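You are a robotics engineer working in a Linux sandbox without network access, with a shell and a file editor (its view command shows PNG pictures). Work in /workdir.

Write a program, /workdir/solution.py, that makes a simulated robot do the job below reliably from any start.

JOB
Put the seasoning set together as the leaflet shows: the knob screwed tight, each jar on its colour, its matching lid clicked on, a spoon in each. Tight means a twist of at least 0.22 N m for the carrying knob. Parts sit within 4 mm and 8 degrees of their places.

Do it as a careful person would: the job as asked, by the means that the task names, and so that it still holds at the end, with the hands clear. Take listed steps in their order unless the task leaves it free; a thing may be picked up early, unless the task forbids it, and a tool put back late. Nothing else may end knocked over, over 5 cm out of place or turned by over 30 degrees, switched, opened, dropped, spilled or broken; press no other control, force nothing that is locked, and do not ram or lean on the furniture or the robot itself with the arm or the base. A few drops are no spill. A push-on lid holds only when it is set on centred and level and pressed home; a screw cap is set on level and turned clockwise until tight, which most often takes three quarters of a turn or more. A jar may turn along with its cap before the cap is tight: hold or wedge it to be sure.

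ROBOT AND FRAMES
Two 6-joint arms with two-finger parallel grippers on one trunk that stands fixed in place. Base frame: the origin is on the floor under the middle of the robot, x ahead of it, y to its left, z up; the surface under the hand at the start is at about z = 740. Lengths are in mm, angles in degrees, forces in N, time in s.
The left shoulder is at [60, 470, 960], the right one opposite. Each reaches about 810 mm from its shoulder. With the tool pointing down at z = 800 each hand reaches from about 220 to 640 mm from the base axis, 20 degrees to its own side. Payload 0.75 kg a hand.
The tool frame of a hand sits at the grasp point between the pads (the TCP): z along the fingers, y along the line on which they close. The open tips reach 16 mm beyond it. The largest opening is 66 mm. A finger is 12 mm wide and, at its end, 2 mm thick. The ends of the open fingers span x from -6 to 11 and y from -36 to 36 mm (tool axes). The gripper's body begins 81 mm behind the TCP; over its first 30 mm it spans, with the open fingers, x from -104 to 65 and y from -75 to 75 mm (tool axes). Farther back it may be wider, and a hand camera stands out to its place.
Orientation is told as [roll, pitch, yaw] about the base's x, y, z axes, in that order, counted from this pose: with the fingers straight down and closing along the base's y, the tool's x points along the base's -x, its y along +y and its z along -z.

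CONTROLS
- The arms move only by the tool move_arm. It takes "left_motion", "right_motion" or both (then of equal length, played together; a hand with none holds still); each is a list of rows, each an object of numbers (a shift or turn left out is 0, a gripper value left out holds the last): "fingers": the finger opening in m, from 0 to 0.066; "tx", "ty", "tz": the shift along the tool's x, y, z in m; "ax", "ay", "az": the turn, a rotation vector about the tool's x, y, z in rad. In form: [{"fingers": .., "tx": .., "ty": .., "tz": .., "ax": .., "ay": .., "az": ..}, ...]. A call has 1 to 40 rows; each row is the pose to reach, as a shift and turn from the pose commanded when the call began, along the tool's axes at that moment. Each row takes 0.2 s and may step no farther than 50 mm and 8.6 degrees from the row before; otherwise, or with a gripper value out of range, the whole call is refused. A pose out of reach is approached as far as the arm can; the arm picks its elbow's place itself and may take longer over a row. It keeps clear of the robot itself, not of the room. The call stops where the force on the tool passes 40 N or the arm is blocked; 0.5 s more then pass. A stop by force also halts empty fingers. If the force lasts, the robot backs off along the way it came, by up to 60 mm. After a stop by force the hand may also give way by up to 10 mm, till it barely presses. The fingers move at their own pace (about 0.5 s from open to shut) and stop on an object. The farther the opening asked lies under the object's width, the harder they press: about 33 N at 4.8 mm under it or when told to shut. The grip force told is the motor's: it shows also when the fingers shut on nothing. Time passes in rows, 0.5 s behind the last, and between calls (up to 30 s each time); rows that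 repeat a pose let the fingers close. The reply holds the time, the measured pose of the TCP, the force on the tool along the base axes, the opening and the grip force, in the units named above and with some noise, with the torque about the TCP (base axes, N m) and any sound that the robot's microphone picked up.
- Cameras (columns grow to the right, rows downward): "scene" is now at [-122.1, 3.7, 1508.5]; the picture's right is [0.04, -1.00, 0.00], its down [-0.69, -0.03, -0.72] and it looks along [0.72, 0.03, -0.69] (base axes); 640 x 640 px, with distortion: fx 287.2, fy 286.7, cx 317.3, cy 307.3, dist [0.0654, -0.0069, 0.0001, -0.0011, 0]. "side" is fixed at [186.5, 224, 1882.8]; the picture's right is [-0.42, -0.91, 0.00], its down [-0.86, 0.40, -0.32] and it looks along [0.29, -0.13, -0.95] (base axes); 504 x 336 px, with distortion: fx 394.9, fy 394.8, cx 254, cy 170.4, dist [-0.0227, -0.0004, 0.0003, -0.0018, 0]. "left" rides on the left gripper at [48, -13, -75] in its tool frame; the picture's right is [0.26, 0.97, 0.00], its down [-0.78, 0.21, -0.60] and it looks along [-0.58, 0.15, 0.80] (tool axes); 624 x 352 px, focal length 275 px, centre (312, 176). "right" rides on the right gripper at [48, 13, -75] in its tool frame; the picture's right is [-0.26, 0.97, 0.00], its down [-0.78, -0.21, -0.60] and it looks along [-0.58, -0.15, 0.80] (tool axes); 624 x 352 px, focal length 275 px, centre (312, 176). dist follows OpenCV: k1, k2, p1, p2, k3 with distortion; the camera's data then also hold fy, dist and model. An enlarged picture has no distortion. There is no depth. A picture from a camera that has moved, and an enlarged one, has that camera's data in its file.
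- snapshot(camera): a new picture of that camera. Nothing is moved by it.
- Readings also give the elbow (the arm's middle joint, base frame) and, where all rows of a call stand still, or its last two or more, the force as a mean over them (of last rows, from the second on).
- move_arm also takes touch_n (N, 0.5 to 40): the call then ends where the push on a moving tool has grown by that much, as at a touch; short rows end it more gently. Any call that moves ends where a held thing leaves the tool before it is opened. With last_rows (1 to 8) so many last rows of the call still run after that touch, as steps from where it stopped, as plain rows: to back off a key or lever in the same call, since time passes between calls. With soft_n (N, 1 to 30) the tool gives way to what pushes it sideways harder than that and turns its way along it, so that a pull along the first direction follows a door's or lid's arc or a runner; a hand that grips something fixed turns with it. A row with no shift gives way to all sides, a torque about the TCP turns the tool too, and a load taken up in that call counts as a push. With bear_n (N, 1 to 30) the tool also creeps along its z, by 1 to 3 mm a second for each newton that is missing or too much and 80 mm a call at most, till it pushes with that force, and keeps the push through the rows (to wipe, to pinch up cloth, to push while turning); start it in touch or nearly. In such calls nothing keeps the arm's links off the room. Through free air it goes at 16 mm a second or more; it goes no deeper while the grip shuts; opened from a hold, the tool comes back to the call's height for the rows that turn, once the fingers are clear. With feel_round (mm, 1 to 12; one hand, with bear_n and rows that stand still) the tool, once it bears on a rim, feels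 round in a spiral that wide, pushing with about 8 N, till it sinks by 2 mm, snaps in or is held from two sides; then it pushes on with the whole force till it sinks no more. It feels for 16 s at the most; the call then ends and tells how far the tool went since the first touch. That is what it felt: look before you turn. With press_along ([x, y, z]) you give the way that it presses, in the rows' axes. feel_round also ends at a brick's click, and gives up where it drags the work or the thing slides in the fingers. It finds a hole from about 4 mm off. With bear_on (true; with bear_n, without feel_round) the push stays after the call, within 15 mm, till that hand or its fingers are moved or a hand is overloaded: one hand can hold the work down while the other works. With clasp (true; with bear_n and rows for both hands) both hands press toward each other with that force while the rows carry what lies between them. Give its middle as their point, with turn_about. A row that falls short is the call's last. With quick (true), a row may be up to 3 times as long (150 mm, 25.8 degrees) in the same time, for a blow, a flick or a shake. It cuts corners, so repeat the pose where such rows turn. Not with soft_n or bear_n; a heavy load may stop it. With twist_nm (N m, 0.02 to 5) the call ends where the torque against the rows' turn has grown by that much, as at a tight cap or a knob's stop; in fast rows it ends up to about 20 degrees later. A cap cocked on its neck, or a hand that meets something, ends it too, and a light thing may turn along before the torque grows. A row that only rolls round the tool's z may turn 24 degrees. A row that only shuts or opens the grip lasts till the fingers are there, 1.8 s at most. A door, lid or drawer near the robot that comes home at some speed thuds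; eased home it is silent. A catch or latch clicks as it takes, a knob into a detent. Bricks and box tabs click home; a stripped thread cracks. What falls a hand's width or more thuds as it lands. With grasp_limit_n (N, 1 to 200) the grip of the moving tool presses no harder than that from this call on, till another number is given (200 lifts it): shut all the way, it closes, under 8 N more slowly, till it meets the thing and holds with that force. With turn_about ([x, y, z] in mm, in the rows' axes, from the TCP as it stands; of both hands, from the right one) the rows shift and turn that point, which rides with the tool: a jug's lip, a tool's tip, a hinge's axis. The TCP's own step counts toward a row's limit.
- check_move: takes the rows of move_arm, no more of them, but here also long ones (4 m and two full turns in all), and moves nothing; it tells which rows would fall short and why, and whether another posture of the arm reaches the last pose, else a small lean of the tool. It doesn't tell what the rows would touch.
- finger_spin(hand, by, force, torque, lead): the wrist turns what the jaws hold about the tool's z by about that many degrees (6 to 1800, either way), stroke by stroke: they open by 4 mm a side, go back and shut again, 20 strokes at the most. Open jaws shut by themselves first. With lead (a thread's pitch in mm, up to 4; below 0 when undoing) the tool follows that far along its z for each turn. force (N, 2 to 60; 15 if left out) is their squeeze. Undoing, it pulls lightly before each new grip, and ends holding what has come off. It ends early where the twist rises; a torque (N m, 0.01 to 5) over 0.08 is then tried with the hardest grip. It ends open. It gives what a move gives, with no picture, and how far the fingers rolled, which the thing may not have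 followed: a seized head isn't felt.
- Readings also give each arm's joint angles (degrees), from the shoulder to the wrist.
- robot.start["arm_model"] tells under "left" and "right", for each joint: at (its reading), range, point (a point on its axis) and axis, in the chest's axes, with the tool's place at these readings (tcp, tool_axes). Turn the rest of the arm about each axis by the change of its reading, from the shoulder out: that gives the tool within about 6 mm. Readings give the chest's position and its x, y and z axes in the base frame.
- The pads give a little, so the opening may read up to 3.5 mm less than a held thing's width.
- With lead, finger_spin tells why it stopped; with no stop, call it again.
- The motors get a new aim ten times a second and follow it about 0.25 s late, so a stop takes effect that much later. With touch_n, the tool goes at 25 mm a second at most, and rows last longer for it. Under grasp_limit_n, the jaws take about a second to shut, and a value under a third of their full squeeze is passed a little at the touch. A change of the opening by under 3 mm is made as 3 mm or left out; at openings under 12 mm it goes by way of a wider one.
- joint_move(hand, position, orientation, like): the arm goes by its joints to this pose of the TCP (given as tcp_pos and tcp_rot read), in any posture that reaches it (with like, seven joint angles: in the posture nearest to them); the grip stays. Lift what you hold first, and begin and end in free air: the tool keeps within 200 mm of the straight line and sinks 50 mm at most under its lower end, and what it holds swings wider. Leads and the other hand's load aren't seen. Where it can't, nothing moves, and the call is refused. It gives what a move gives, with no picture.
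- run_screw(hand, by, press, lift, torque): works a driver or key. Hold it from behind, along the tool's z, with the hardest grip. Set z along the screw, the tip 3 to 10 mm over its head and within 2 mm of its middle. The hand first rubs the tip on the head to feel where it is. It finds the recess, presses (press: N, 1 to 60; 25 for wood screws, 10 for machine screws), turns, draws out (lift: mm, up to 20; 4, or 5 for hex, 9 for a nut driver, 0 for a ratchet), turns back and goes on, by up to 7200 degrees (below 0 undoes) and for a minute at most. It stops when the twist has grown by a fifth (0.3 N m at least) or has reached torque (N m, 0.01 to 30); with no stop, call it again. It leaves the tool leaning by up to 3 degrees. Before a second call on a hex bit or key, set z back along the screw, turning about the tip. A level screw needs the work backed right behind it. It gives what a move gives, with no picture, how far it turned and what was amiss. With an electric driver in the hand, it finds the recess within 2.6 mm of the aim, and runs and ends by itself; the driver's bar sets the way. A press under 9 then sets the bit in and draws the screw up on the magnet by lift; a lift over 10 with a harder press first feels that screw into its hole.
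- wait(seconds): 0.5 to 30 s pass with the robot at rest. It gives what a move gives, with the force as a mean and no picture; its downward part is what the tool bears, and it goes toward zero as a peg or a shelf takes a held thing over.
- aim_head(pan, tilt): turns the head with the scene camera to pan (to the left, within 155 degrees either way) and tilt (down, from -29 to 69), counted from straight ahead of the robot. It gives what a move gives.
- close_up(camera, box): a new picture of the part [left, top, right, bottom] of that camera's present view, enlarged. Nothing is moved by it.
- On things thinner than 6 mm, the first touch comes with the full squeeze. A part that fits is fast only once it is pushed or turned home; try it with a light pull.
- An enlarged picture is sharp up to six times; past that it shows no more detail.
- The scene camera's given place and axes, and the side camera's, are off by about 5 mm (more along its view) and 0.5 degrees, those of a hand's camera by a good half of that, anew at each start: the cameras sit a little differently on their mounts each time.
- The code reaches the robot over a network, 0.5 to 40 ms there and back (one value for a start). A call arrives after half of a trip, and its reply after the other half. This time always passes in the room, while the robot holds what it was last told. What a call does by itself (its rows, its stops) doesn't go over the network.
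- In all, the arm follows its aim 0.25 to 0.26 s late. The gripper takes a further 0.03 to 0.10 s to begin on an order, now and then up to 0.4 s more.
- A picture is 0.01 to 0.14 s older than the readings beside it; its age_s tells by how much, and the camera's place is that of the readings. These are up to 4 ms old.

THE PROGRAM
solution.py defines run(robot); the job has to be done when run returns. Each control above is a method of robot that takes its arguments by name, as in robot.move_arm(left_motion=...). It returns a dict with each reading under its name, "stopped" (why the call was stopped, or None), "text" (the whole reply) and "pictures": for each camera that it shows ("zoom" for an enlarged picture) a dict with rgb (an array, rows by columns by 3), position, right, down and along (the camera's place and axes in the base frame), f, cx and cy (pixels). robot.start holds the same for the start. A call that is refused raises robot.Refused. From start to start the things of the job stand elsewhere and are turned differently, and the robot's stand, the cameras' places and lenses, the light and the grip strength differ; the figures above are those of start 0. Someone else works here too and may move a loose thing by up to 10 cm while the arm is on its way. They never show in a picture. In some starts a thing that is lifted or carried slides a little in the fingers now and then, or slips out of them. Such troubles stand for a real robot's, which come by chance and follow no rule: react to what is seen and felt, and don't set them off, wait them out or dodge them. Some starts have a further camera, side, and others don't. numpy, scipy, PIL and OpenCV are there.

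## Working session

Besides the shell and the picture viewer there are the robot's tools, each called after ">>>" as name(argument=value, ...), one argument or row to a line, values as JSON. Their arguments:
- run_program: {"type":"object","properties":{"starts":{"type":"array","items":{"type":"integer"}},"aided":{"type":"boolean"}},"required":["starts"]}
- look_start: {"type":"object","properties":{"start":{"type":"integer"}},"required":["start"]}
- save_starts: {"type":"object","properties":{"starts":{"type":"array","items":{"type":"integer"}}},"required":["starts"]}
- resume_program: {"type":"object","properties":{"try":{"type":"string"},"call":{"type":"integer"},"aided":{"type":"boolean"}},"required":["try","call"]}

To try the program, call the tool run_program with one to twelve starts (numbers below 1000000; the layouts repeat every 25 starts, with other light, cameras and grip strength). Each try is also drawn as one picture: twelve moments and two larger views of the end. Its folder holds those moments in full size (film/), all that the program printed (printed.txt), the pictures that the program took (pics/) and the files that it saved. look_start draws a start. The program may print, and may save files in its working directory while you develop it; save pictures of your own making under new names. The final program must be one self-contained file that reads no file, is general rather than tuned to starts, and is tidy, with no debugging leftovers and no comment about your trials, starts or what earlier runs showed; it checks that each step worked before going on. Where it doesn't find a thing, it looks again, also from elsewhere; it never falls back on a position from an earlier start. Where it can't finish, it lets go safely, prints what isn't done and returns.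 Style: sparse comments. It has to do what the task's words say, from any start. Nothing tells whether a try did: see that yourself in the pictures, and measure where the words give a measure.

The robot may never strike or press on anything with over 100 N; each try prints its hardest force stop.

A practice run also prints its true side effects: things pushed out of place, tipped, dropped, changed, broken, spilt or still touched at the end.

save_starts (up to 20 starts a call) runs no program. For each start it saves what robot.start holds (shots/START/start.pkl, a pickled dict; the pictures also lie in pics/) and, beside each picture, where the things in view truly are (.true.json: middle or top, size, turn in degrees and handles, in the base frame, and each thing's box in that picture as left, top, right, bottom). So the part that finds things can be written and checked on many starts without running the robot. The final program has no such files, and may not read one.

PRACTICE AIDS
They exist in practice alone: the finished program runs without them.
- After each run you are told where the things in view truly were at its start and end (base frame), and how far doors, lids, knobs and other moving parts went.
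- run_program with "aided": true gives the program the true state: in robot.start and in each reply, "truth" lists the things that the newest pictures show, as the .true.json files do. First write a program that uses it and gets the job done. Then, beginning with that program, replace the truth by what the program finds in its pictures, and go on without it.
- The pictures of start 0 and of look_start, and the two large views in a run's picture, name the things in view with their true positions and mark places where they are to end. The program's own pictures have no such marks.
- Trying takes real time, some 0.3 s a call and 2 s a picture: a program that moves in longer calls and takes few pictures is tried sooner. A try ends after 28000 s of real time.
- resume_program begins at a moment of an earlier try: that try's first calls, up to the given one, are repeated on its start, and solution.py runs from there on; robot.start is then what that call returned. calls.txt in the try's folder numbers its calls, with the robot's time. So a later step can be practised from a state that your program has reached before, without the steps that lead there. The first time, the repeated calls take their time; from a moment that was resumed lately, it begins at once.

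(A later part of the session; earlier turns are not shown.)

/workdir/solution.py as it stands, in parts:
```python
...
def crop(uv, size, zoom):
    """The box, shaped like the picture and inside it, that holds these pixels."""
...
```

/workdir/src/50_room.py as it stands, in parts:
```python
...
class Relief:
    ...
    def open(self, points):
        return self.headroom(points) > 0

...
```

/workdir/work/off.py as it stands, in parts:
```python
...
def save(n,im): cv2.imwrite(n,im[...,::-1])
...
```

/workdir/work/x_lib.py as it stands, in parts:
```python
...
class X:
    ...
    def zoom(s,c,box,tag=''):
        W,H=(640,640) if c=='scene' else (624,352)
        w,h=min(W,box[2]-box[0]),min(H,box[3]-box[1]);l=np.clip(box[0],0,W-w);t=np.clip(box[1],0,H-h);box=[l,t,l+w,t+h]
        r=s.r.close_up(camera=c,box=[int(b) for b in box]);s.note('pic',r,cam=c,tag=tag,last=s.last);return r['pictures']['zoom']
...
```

```bash
cd /workdir && sed -n 2215,2405p solution.py
```

```text
            arm.follow([grasp()])
            arm.trim()
        arm.follow([grasp()])
        arm.grip(0)
        arm.hold = 'knob'
        if not self.holds(arm):
            raise Mishap('the fingers missed the knob')
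        return knob.T[2, 3] - LEVELS['knob'][0]

    def let_go_of_knob(self):
        arm = self.right
        arm.load = 0
        arm.rest()
        arm.grip(opening('knob', 0.8))

    def tighten(self):
        """Turns the snug knob on in small steps; tells the greatest twist that it took."""
        arm, twists = self.right, [0]
        while max(twists) < TIGHT and len(twists) < 16:
            arm.roll(arm.goal[5] + 4, 3)
            twists.append(arm.twist)
        return max(twists)

    def screw(self, knob):
        """Screws the knob down stroke by stroke, bearing on the stand so that it does not turn along."""
        arm, snug, tries = self.right, False, 0
        if knob.parent is not self.stand:
            self.square_guard()
            self.bring(knob, self.stand, [arm], (0,))
            self.release(arm, self.stand)
            knob.T = flat(0, 0, 0, knob.T[2, 3])
        for _ in range(20):
            left = self.regrip_knob(knob)
            if abs(self.skew()) > (3 if snug else 2) and left < 2.6:
                self.let_go_of_knob()
                if left < 0.7:
                    self.regrip_knob(knob, 0)
                    arm.press(10)
                    arm.roll(-150, 9)
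                    self.let_go_of_knob()
                self.square_guard()
                snug = False
                continue
            arm.press(PRESSES[tries % len(PRESSES)])
            if snug:
                twist = self.tighten()
                snug, self.tight = twist > 0.2, twist > max(TIGHT - 0.05 * tries, 0.28)
                tries += snug
            else:
                snug = arm.roll(160, 9 if left < 2 else 14, twist_nm=0.15)
            self.let_go_of_knob()
            if self.tight:
                arm.lift(40)
                self.track(arm.view(), self.stand, 20)
                return self.confirm(arm, knob, flat(0, 0, 0, LEVELS['knob'][0]))
        raise Mishap('the knob does not get tight')

    def seat(self, jar):
        arm, place, _ = self.bring(jar, self.stand, [self.right])
        self.sink(arm, place, (9, 4), (-2, 2))
        self.leave(arm, place)

    def cap(self, lid):
        """Sets the lid on its jar and presses harder and harder until it is heard to snap."""
        arm = self.right
        arm.clicked = False
        _, place, _ = self.bring(lid, self.parts[lid.colour + ' jar'], [arm])
        for force in (6, 11, 16, 20):
            stopped = arm.press(force)
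            if arm.clicked:
                return self.leave(arm, place)
            if stopped:
                break
        arm.load = 0
        arm.rest()
        raise Mishap(f'the {lid.name} does not snap on')

    def add_spoon(self, lid):
        loose = self.locate(*[s for s in self.spoons if self.stand not in s.chain()])
        spoon = min(loose, key=lambda s: self.left.radial(s.pos))
        arm, place, _ = self.bring(spoon, lid, [self.right], TILTS)
        self.sink(arm, place, (35, 5), (24, 5), (12, 5))
        arm.trim(apply(spoon.T, 50 * UP))
        self.sink(arm, place, (0, 3))
        self.leave(arm, place)

    def review(self):
        """Looks the finished set over once more."""
        self.park(self.left)
        for spoon in [t for t in self.built() if t.kind == 'spoon']:
            self.look_at(self.right, spoon)
            self.confirm(self.right, spoon, spoon.T)

    def steps(self):
        """What is left to do, in the leaflet's order."""
        built, lids = self.built(), [self.parts[colour + ' lid'] for colour in COLOURS]
        stack = [self.parts[name] for name in ('short spacer', 'guard', 'long spacer')]
        jars = [self.parts[colour + ' jar'] for colour in COLOURS]
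        return ([('finding the stand', self.look_round)] * (not self.seats)
                + [('finding the parts', self.gather)] * (not self.gathered)
                + [('moving the stand', self.bring_stand)] * (not self.stationed)
                + [(t.name, lambda t=t: self.thread(t)) for t in stack if t not in built]
                + [('knob', lambda: self.screw(self.parts['knob']))] * (not self.tight)
                + [(t.name, lambda t=t: self.seat(t)) for t in jars if t not in built]
                + [(t.name, lambda t=t: self.cap(t)) for t in lids if t not in built]
                + [(f'spoon in the {t.colour} jar', lambda t=t: self.add_spoon(t)) for t in lids
                   if len(self.group(t)) < 2])

    def check_landing(self, thing):
        """Sees whether a part that left the fingers near its place has dropped into it."""
        arm, place, scores = self.right, thing.place, []
        rests = backed(place.T, -{'knob': 7.5, 'lid': 2}.get(thing.kind, 0))
        self.park(arm.other)
        self.missing.remove(thing)
        self.things.append(thing)
        thing.T, thing.parent = rests, place.parent
        with contextlib.suppress(Mishap):
            for _ in range(2):
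                self.look_at(arm, thing)
                if thing is self.guard:
                    self.measure_skew(arm)
                view, (colour, shape) = arm.view(), next(iter(thing.looks.items()))
                score = self.inspect(view, thing)[thing]
                score += shown([view], colour, apply(thing.world, shape.core_and_halo()[0]), self.others(thing)) / 2
                scores.append(score * (norm((thing.T - rests)[:3, 3]) < 6.5 and angle_between(thing.T[:3, 2], UP) < 7))
                thing.T = pose(rests[:3, 3], rot(2, heading(thing.T[:3, 0])))
        if sum(scores) < 1.4:
            return self.lose(thing)
        thing.doubtful = False
        if thing.kind == 'lid':
            thing.attach(place.parent if arm.clicked else None)

    def recover(self):
        """Frees the hands after a mishap and looks at how things stand."""
        for arm in self.arms:
            if arm.held and not self.holds(arm):
                self.lose(arm.held)
                arm.held = None
            arm.load = WEIGHTS.get(arm.hold, 0) if arm.held else 0
            if arm.hold and not arm.held and 2 < arm.width < GRIPS[arm.hold][2] + 5:
                arm.grip(opening(arm.hold, 0.6))
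        for arm in self.arms:
            if not arm.held and norm(arm.tool.pos - arm.other.tool.pos) < 130 and arm.tool.pos[2] > TABLE + 200:
                arm.move(self.stand_off(arm, arm.fk(arm.goal)), 20)
        for arm in self.arms:
            if arm.held:
                self.park(arm.other)
                self.put_aside(arm)
        for thing in list(self.missing):
            if thing.place and thing.lost_at is not None and norm((thing.lost_at - thing.place.pos)[:2]) < 100:
                self.check_landing(thing)
        if self.seats:
            self.survey()
        far = self.right.radial(self.stand.pos) > 540 or self.left.radial(self.stand.pos) > 720
        if self.seats and far and self.parts['long spacer'] not in self.built():
            self.stationed = False

    def assemble(self):
        """Works through the steps, trying each again after mishaps; tells whether all were done."""
        failures, upset = collections.Counter(), False
        while max(failures.values(), default=0) < 10:
            name, step = (self.steps() + [('the last check', self.review)])[0]
            self.failures = failures[name]
            try:
                if upset:
                    self.recover()
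                else:
                    step()
                    if step == self.review:
                        return True
                upset = False
            except Exception as mishap:
                print(f'Trouble with {name}: {mishap}.')
                failures[name] += 1
                upset = True
        return False

    def withdraw(self):
        """Puts down what is still held, and takes the hands away."""
        for _ in range(3):
            with contextlib.suppress(Mishap, self.robot.Refused):
                if any(arm.held for arm in self.arms):
                    self.recover()
                return self.park(*self.arms)


def run(robot):
    job = Job(robot)
    done = job.assemble()
    job.withdraw()
    print('The set is assembled.' if done else f'Not done: {", ".join(n for n, _ in job.steps()) or "the last check"}.')
```

```bash
cd /workdir && cat > work/ends.py <<'E'
import sys, glob, os
from PIL import Image
runs=sys.argv[2:]
ims=[]
for r in runs:
    zs=sorted(glob.glob(r+'/pics/*zoom.png'), key=lambda p:int(os.path.basename(p).split('_')[0]))
    row=[Image.open(z).convert('RGB') for z in zs[-2:]]
    ims.append(row)
W=400
sheet=Image.new('RGB',(W*len(runs),2*W))
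for i,row in enumerate(ims):
    for j,im in enumerate(row):
        s=W/max(im.size); sheet.paste(im.resize((int(im.width*s),int(im.height*s))),(i*W,j*W))
sheet.save(sys.argv[1])
E
python3 work/ends.py /tmp/ends.png runs/069_start2*; ls runs/069_start20/film
```

```text
00_0s.png
01_52s.png
02_93s.png
03_142s.png
04_212s.png
05_295s.png
06_408s.png
07_561s.png
08_779s.png
09_913s.png
10_1067s.png
11_1207s.png
```

View /tmp/ends.png

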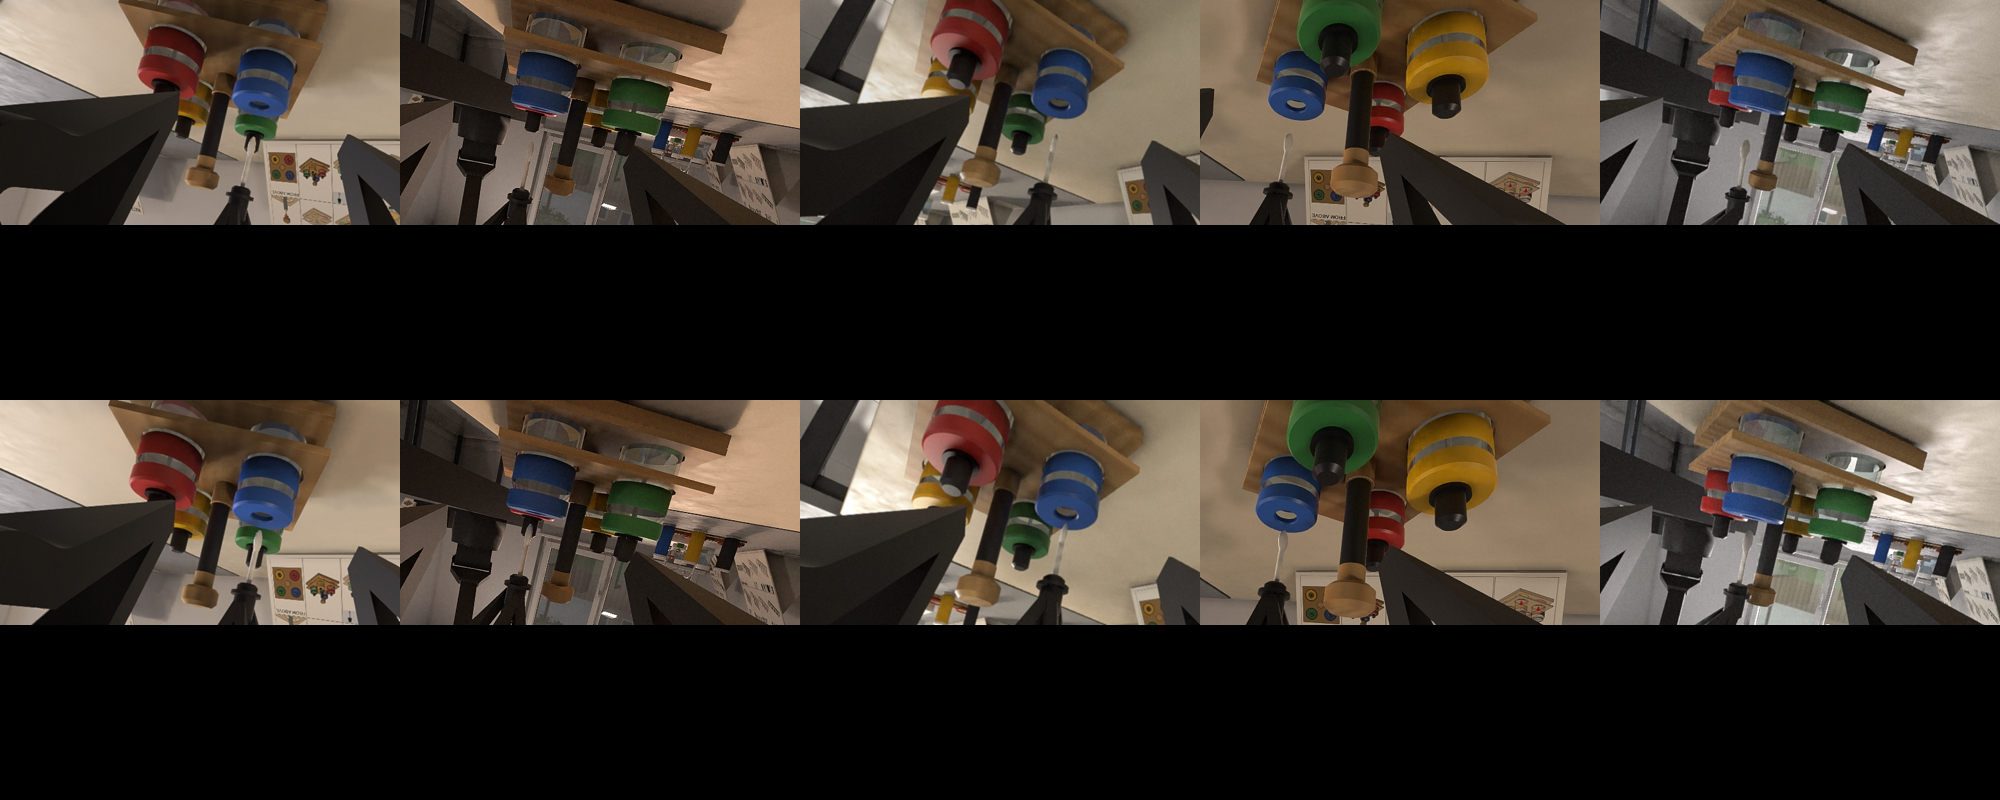

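>>> run_program(
  starts=[166,169,155,158,162,177],
)

```text
start 166: the program ran to its end; ended at 1439 s after 889 calls; force stops 0; side effects: none; picture: runs/070_start166/film.png
truly, at the start (base frame, mm): seasoning stand base middle [520.0, -2.0, 815.0], turned -1.0 degrees; short spacer middle [525.0, 443.0, 751.0], turned -138.0 degrees; jar guard middle [564.0, 190.0, 754.0], turned -5.0 degrees; long spacer middle [403.0, 267.0, 775.0], turned 172.0 degrees; red spoon jar middle [666.0, -28.0, 775.0], turned 65.0 degrees; stopper spoon middle [611.0, 437.0, 755.0], turned -61.0 degrees; yellow spoon jar middle [536.0, -295.0, 775.0], turned -81.0 degrees; stopper spoon middle [273.0, 175.0, 741.0], turned 88.0 degrees; green spoon jar middle [599.0, -206.0, 775.0], turned 121.0 degrees; stopper spoon middle [490.0, 313.0, 756.0], turned 81.0 degrees; blue spoon jar middle [688.0, -160.0, 775.0], turned 168.0 degrees; stopper spoon middle [371.0, 429.0, 755.0], turned 89.0 degrees; carrying knob middle [429.0, 204.0, 756.0], turned 132.0 degrees; red jar lid middle [548.0, -411.0, 747.0], turned 37.0 degrees; yellow jar lid middle [473.0, -178.0, 747.0], turned 33.0 degrees; green jar lid middle [370.0, 27.0, 747.0], turned 22.0 degrees
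truly, at the end (base frame, mm): seasoning stand base middle [392.0, -104.0, 815.0], turned 7.0 degrees; short spacer middle [392.0, -104.0, 769.0], turned 59.0 degrees; jar guard middle [392.0, -105.0, 794.0], turned -82.0 degrees; long spacer middle [392.0, -104.0, 843.0], turned 135.0 degrees; red spoon jar middle [356.0, -151.0, 788.0], turned -174.0 degrees; stopper spoon middle [343.0, -68.0, 813.0], turned 3.0 degrees; yellow spoon jar middle [440.0, -140.0, 788.0], turned 10.0 degrees; stopper spoon middle [440.0, -141.0, 813.0], turned -73.0 degrees; green spoon jar middle [428.0, -55.0, 788.0], turned -2.0 degrees; stopper spoon middle [428.0, -56.0, 813.0], turned -51.0 degrees; blue spoon jar middle [343.0, -68.0, 788.0], turned -125.0 degrees; stopper spoon middle [355.0, -151.0, 813.0], turned 62.0 degrees; carrying knob middle [392.0, -104.0, 894.0], turned 26.0 degrees; red jar lid middle [356.0, -151.0, 821.0], turned -77.0 degrees; yellow jar lid middle [440.0, -140.0, 821.0], turned 91.0 degrees; green jar lid middle [428.0, -55.0, 821.0], turned -148.0 degrees
The set is assembled.

start 169: the program ran to its end; ended at 1266 s after 769 calls; force stops 0; side effects: none; picture: runs/070_start169/film.png
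truly, at the start (base frame, mm): seasoning stand base middle [527.0, 13.0, 815.0], turned 83.0 degrees; short spacer middle [325.0, -3.0, 751.0], turned 50.0 degrees; jar guard middle [524.0, 215.0, 754.0], turned -96.0 degrees; long spacer middle [288.0, 102.0, 775.0], turned -166.0 degrees; red spoon jar middle [473.0, -134.0, 775.0], turned 92.0 degrees; stopper spoon middle [602.0, 389.0, 756.0], turned -41.0 degrees; yellow spoon jar middle [368.0, -421.0, 775.0], turned 88.0 degrees; stopper spoon middle [494.0, 463.0, 756.0], turned -77.0 degrees; green spoon jar middle [301.0, -204.0, 775.0], turned 162.0 degrees; stopper spoon middle [367.0, 124.0, 756.0], turned -24.0 degrees; blue spoon jar middle [620.0, -354.0, 775.0], turned -123.0 degrees; stopper spoon middle [351.0, 442.0, 755.0], turned -96.0 degrees; carrying knob middle [398.0, -195.0, 756.0], turned 33.0 degrees; red jar lid middle [670.0, -239.0, 747.0], turned -80.0 degrees; yellow jar lid middle [292.0, -368.0, 747.0], turned 3.0 degrees; green jar lid middle [305.0, -89.0, 747.0], turned -111.0 degrees
truly, at the end (base frame, mm): seasoning stand base middle [395.0, -114.0, 815.0], turned 49.0 degrees; short spacer middle [394.0, -113.0, 769.0], turned 55.0 degrees; jar guard middle [394.0, -113.0, 794.0], turned 140.0 degrees; long spacer middle [394.0, -113.0, 843.0], turned 173.0 degrees; red spoon jar middle [400.0, -173.0, 788.0], turned 134.0 degrees; stopper spoon middle [334.0, -119.0, 813.0], turned -61.0 degrees; yellow spoon jar middle [455.0, -108.0, 788.0], turned -128.0 degrees; stopper spoon middle [388.0, -53.0, 813.0], turned 1.0 degrees; green spoon jar middle [389.0, -53.0, 788.0], turned 76.0 degrees; stopper spoon middle [455.0, -107.0, 813.0], turned -18.0 degrees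; blue spoon jar middle [335.0, -120.0, 788.0], turned -104.0 degrees; stopper spoon middle [400.0, -172.0, 813.0], turned -37.0 degrees; carrying knob middle [395.0, -114.0, 894.0], turned 21.0 degrees; red jar lid middle [400.0, -173.0, 821.0], turned -60.0 degrees; yellow jar lid middle [455.0, -108.0, 821.0], turned -67.0 degrees; green jar lid middle [389.0, -53.0, 821.0], turned -32.0 degrees
Trouble with finding the stand: the things do not look right from the left hand.
The set is assembled.

start 155: the program ran to its end; ended at 1257 s after 780 calls; force stops 0; side effects: none; picture: runs/070_start155/film.png
truly, at the start (base frame, mm): seasoning stand base middle [563.0, -4.0, 815.0], turned 79.0 degrees; short spacer middle [338.0, 98.0, 751.0], turned 155.0 degrees; jar guard middle [507.0, 207.0, 754.0], turned -85.0 degrees; long spacer middle [314.0, 43.0, 775.0], turned -92.0 degrees; red spoon jar middle [532.0, -231.0, 775.0], turned 6.0 degrees; stopper spoon middle [420.0, 446.0, 755.0], turned 20.0 degrees; yellow spoon jar middle [517.0, -368.0, 775.0], turned 143.0 degrees; stopper spoon middle [659.0, 155.0, 756.0], turned -90.0 degrees; green spoon jar middle [687.0, -253.0, 775.0], turned -3.0 degrees; stopper spoon middle [460.0, 504.0, 755.0], turned 137.0 degrees; blue spoon jar middle [693.0, -174.0, 775.0], turned 129.0 degrees; stopper spoon middle [684.0, 343.0, 755.0], turned -63.0 degrees; carrying knob middle [312.0, -45.0, 756.0], turned -23.0 degrees; red jar lid middle [408.0, 35.0, 747.0], turned -123.0 degrees; yellow jar lid middle [348.0, -365.0, 747.0], turned -114.0 degrees; green jar lid middle [411.0, -119.0, 747.0], turned -176.0 degrees
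truly, at the end (base frame, mm): seasoning stand base middle [420.0, -123.0, 815.0], turned 132.0 degrees; jar guard middle [419.0, -122.0, 794.0], turned -49.0 degrees; long spacer middle [420.0, -123.0, 843.0], turned -119.0 degrees; red spoon jar middle [480.0, -126.0, 788.0], turned 107.0 degrees; stopper spoon middle [480.0, -125.0, 813.0], turned -28.0 degrees; yellow spoon jar middle [422.0, -62.0, 788.0], turned 83.0 degrees; stopper spoon middle [416.0, -183.0, 813.0], turned -41.0 degrees; green spoon jar middle [359.0, -118.0, 788.0], turned 17.0 degrees; stopper spoon middle [422.0, -63.0, 813.0], turned -70.0 degrees; blue spoon jar middle [416.0, -183.0, 788.0], turned -115.0 degrees; stopper spoon middle [358.0, -118.0, 813.0], turned -86.0 degrees; carrying knob middle [420.0, -123.0, 894.0], turned -75.0 degrees; red jar lid middle [480.0, -126.0, 821.0], turned 98.0 degrees; yellow jar lid middle [422.0, -62.0, 821.0], turned 175.0 degrees; green jar lid middle [359.0, -118.0, 821.0], turned -20.0 degrees; blue jar lid middle [416.0, -183.0, 821.0], turned 140.0 degrees
The set is assembled.

start 158: the program ran to its end; ended at 1201 s after 763 calls; force stops 0; side effects: none; picture: runs/070_start158/film.png
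truly, at the start (base frame, mm): seasoning stand base middle [534.0, -43.0, 815.0], turned -93.0 degrees; short spacer middle [307.0, 229.0, 751.0], turned 87.0 degrees; jar guard middle [493.0, 160.0, 754.0], turned -84.0 degrees; long spacer middle [327.0, -96.0, 775.0], turned -121.0 degrees; red spoon jar middle [352.0, -322.0, 775.0], turned -100.0 degrees; stopper spoon middle [618.0, 94.0, 756.0], turned -117.0 degrees; yellow spoon jar middle [598.0, -397.0, 775.0], turned -88.0 degrees; stopper spoon middle [633.0, 416.0, 755.0], turned 143.0 degrees; green spoon jar middle [670.0, -189.0, 775.0], turned -72.0 degrees; stopper spoon middle [497.0, 395.0, 756.0], turned 92.0 degrees; blue spoon jar middle [451.0, -325.0, 775.0], turned -145.0 degrees; stopper spoon middle [584.0, 288.0, 755.0], turned 152.0 degrees; carrying knob middle [375.0, 12.0, 756.0], turned 130.0 degrees; red jar lid middle [617.0, -307.0, 747.0], turned 122.0 degrees; yellow jar lid middle [415.0, -442.0, 747.0], turned 117.0 degrees; green jar lid middle [572.0, -203.0, 747.0], turned 130.0 degrees
truly, at the end (base frame, mm): seasoning stand base middle [386.0, -98.0, 815.0], turned -65.0 degrees; short spacer middle [385.0, -97.0, 769.0], turned 50.0 degrees; jar guard middle [386.0, -98.0, 794.0], turned -156.0 degrees; long spacer middle [386.0, -97.0, 843.0], turned -52.0 degrees; red spoon jar middle [329.0, -76.0, 788.0], turned -121.0 degrees; stopper spoon middle [407.0, -40.0, 813.0], turned -43.0 degrees; yellow spoon jar middle [365.0, -153.0, 788.0], turned -49.0 degrees; stopper spoon middle [443.0, -120.0, 813.0], turned 28.0 degrees; green spoon jar middle [444.0, -119.0, 788.0], turned 27.0 degrees; stopper spoon middle [329.0, -76.0, 813.0], turned 41.0 degrees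; blue spoon jar middle [408.0, -41.0, 788.0], turned 112.0 degrees; stopper spoon middle [364.0, -154.0, 813.0], turned -2.0 degrees; carrying knob middle [386.0, -98.0, 894.0], turned 109.0 degrees; red jar lid middle [329.0, -76.0, 821.0], turned -25.0 degrees; yellow jar lid middle [365.0, -153.0, 821.0], turned 156.0 degrees; green jar lid middle [444.0, -119.0, 821.0], turned -130.0 degrees
The set is assembled.

start 162: the program ran to its end; ended at 1339 s after 832 calls; force stops 0; side effects: none; picture: runs/070_start162/film.png
truly, at the start (base frame, mm): seasoning stand base middle [567.0, -78.0, 815.0], turned -100.0 degrees; short spacer middle [358.0, 165.0, 748.0], turned 89.0 degrees; jar guard middle [493.0, 127.0, 754.0], turned -89.0 degrees; long spacer middle [638.0, 137.0, 775.0], turned -12.0 degrees; red spoon jar middle [347.0, -216.0, 775.0], turned -58.0 degrees; stopper spoon middle [593.0, 307.0, 756.0], turned -169.0 degrees; yellow spoon jar middle [523.0, -224.0, 775.0], turned 111.0 degrees; stopper spoon middle [307.0, 233.0, 755.0], turned 35.0 degrees; green spoon jar middle [444.0, -328.0, 775.0], turned 65.0 degrees; stopper spoon middle [414.0, 323.0, 756.0], turned 90.0 degrees; blue spoon jar middle [628.0, -287.0, 775.0], turned -151.0 degrees; stopper spoon middle [325.0, 344.0, 755.0], turned 62.0 degrees; carrying knob middle [395.0, -113.0, 756.0], turned -171.0 degrees; red jar lid middle [472.0, -491.0, 747.0], turned 0.0 degrees; yellow jar lid middle [252.0, -97.0, 747.0], turned -61.0 degrees; green jar lid middle [532.0, -398.0, 747.0], turned -80.0 degrees
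truly, at the end (base frame, mm): seasoning stand base middle [382.0, -111.0, 815.0], turned -130.0 degrees; short spacer middle [381.0, -112.0, 769.0], turned 86.0 degrees; jar guard middle [381.0, -111.0, 794.0], turned -131.0 degrees; long spacer middle [381.0, -111.0, 843.0], turned -71.0 degrees; red spoon jar middle [376.0, -51.0, 788.0], turned -134.0 degrees; stopper spoon middle [441.0, -107.0, 813.0], turned -63.0 degrees; yellow spoon jar middle [319.0, -116.0, 788.0], turned 116.0 degrees; stopper spoon middle [319.0, -117.0, 813.0], turned 39.0 degrees; green spoon jar middle [385.0, -173.0, 788.0], turned 104.0 degrees; stopper spoon middle [385.0, -173.0, 813.0], turned 26.0 degrees; blue spoon jar middle [442.0, -106.0, 788.0], turned -18.0 degrees; stopper spoon middle [376.0, -50.0, 813.0], turned 84.0 degrees; carrying knob middle [382.0, -111.0, 894.0], turned 153.0 degrees; red jar lid middle [376.0, -51.0, 821.0], turned -64.0 degrees; yellow jar lid middle [319.0, -116.0, 821.0], turned -71.0 degrees; green jar lid middle [385.0, -173.0, 821.0], turned -15.0 degrees
Trouble with moving the stand: the right arm did not get through: stopped in row 3 (right hand): the held thing left the tool; the commanded pose is now the measured one.
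The set is assembled.

start 177: the program ran to its end; ended at 1479 s after 906 calls; force stops 0; side effects: none; picture: runs/070_start177/film.png
truly, at the start (base frame, mm): seasoning stand base middle [524.0, 28.0, 815.0], turned 85.0 degrees; short spacer middle [359.0, 131.0, 751.0], turned 134.0 degrees; jar guard middle [474.0, 301.0, 754.0], turned -90.0 degrees; long spacer middle [617.0, 330.0, 775.0], turned -145.0 degrees; red spoon jar middle [519.0, -160.0, 775.0], turned -54.0 degrees; stopper spoon middle [373.0, 441.0, 786.0], turned 121.0 degrees; yellow spoon jar middle [362.0, -178.0, 775.0], turned -22.0 degrees; stopper spoon middle [364.0, 489.0, 755.0], turned -170.0 degrees; green spoon jar middle [631.0, -276.0, 775.0], turned -104.0 degrees; stopper spoon middle [551.0, 171.0, 755.0], turned -10.0 degrees; blue spoon jar middle [361.0, -346.0, 775.0], turned -176.0 degrees; stopper spoon middle [353.0, 377.0, 755.0], turned 83.0 degrees; carrying knob middle [294.0, 130.0, 756.0], turned -174.0 degrees; red jar lid middle [292.0, -2.0, 747.0], turned 179.0 degrees; yellow jar lid middle [481.0, -313.0, 747.0], turned -86.0 degrees; green jar lid middle [387.0, -82.0, 747.0], turned -103.0 degrees
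truly, at the end (base frame, mm): seasoning stand base middle [385.0, -117.0, 815.0], turned 137.0 degrees; jar guard middle [384.0, -117.0, 794.0], turned 136.0 degrees; long spacer middle [384.0, -117.0, 843.0], turned 130.0 degrees; red spoon jar middle [447.0, -115.0, 788.0], turned 127.0 degrees; stopper spoon middle [384.0, -56.0, 813.0], turned 140.0 degrees; yellow spoon jar middle [384.0, -56.0, 788.0], turned -119.0 degrees; stopper spoon middle [324.0, -119.0, 813.0], turned -87.0 degrees; green spoon jar middle [325.0, -118.0, 788.0], turned -71.0 degrees; stopper spoon middle [387.0, -179.0, 813.0], turned -57.0 degrees; blue spoon jar middle [387.0, -179.0, 788.0], turned -124.0 degrees; stopper spoon middle [446.0, -115.0, 813.0], turned 22.0 degrees; carrying knob middle [385.0, -117.0, 894.0], turned 149.0 degrees; red jar lid middle [447.0, -115.0, 821.0], turned 175.0 degrees; yellow jar lid middle [384.0, -56.0, 821.0], turned -8.0 degrees; green jar lid middle [325.0, -118.0, 821.0], turned 44.0 degrees; blue jar lid middle [387.0, -179.0, 821.0], turned -120.0 degrees
Trouble with spoon in the yellow jar: the spoon cannot be put down as it is held.
Trouble with spoon in the blue jar: the spoon is not in the hand.
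Trouble with spoon in the blue jar: the spoon cannot be put down as it is held.
The set is assembled.
```

```bash
cd /workdir && python3 work/ends.py /tmp/ends.png runs/070_start1* && python3 -c "
from PIL import Image
im=Image.open('/tmp/ends.png'); w=im.width
a=im.crop((0,400,w,625)).rotate(180)
s=Image.new('RGB',(1200,450)); s.paste(a.crop((0,0,1200,225)),(0,0)); s.paste(a.crop((1200,0,2400,225)),(0,225)); s.save('/tmp/ends2.png')"; cmp solution.py /tmp/clean_1720.py && echo same
```

```text
same
```

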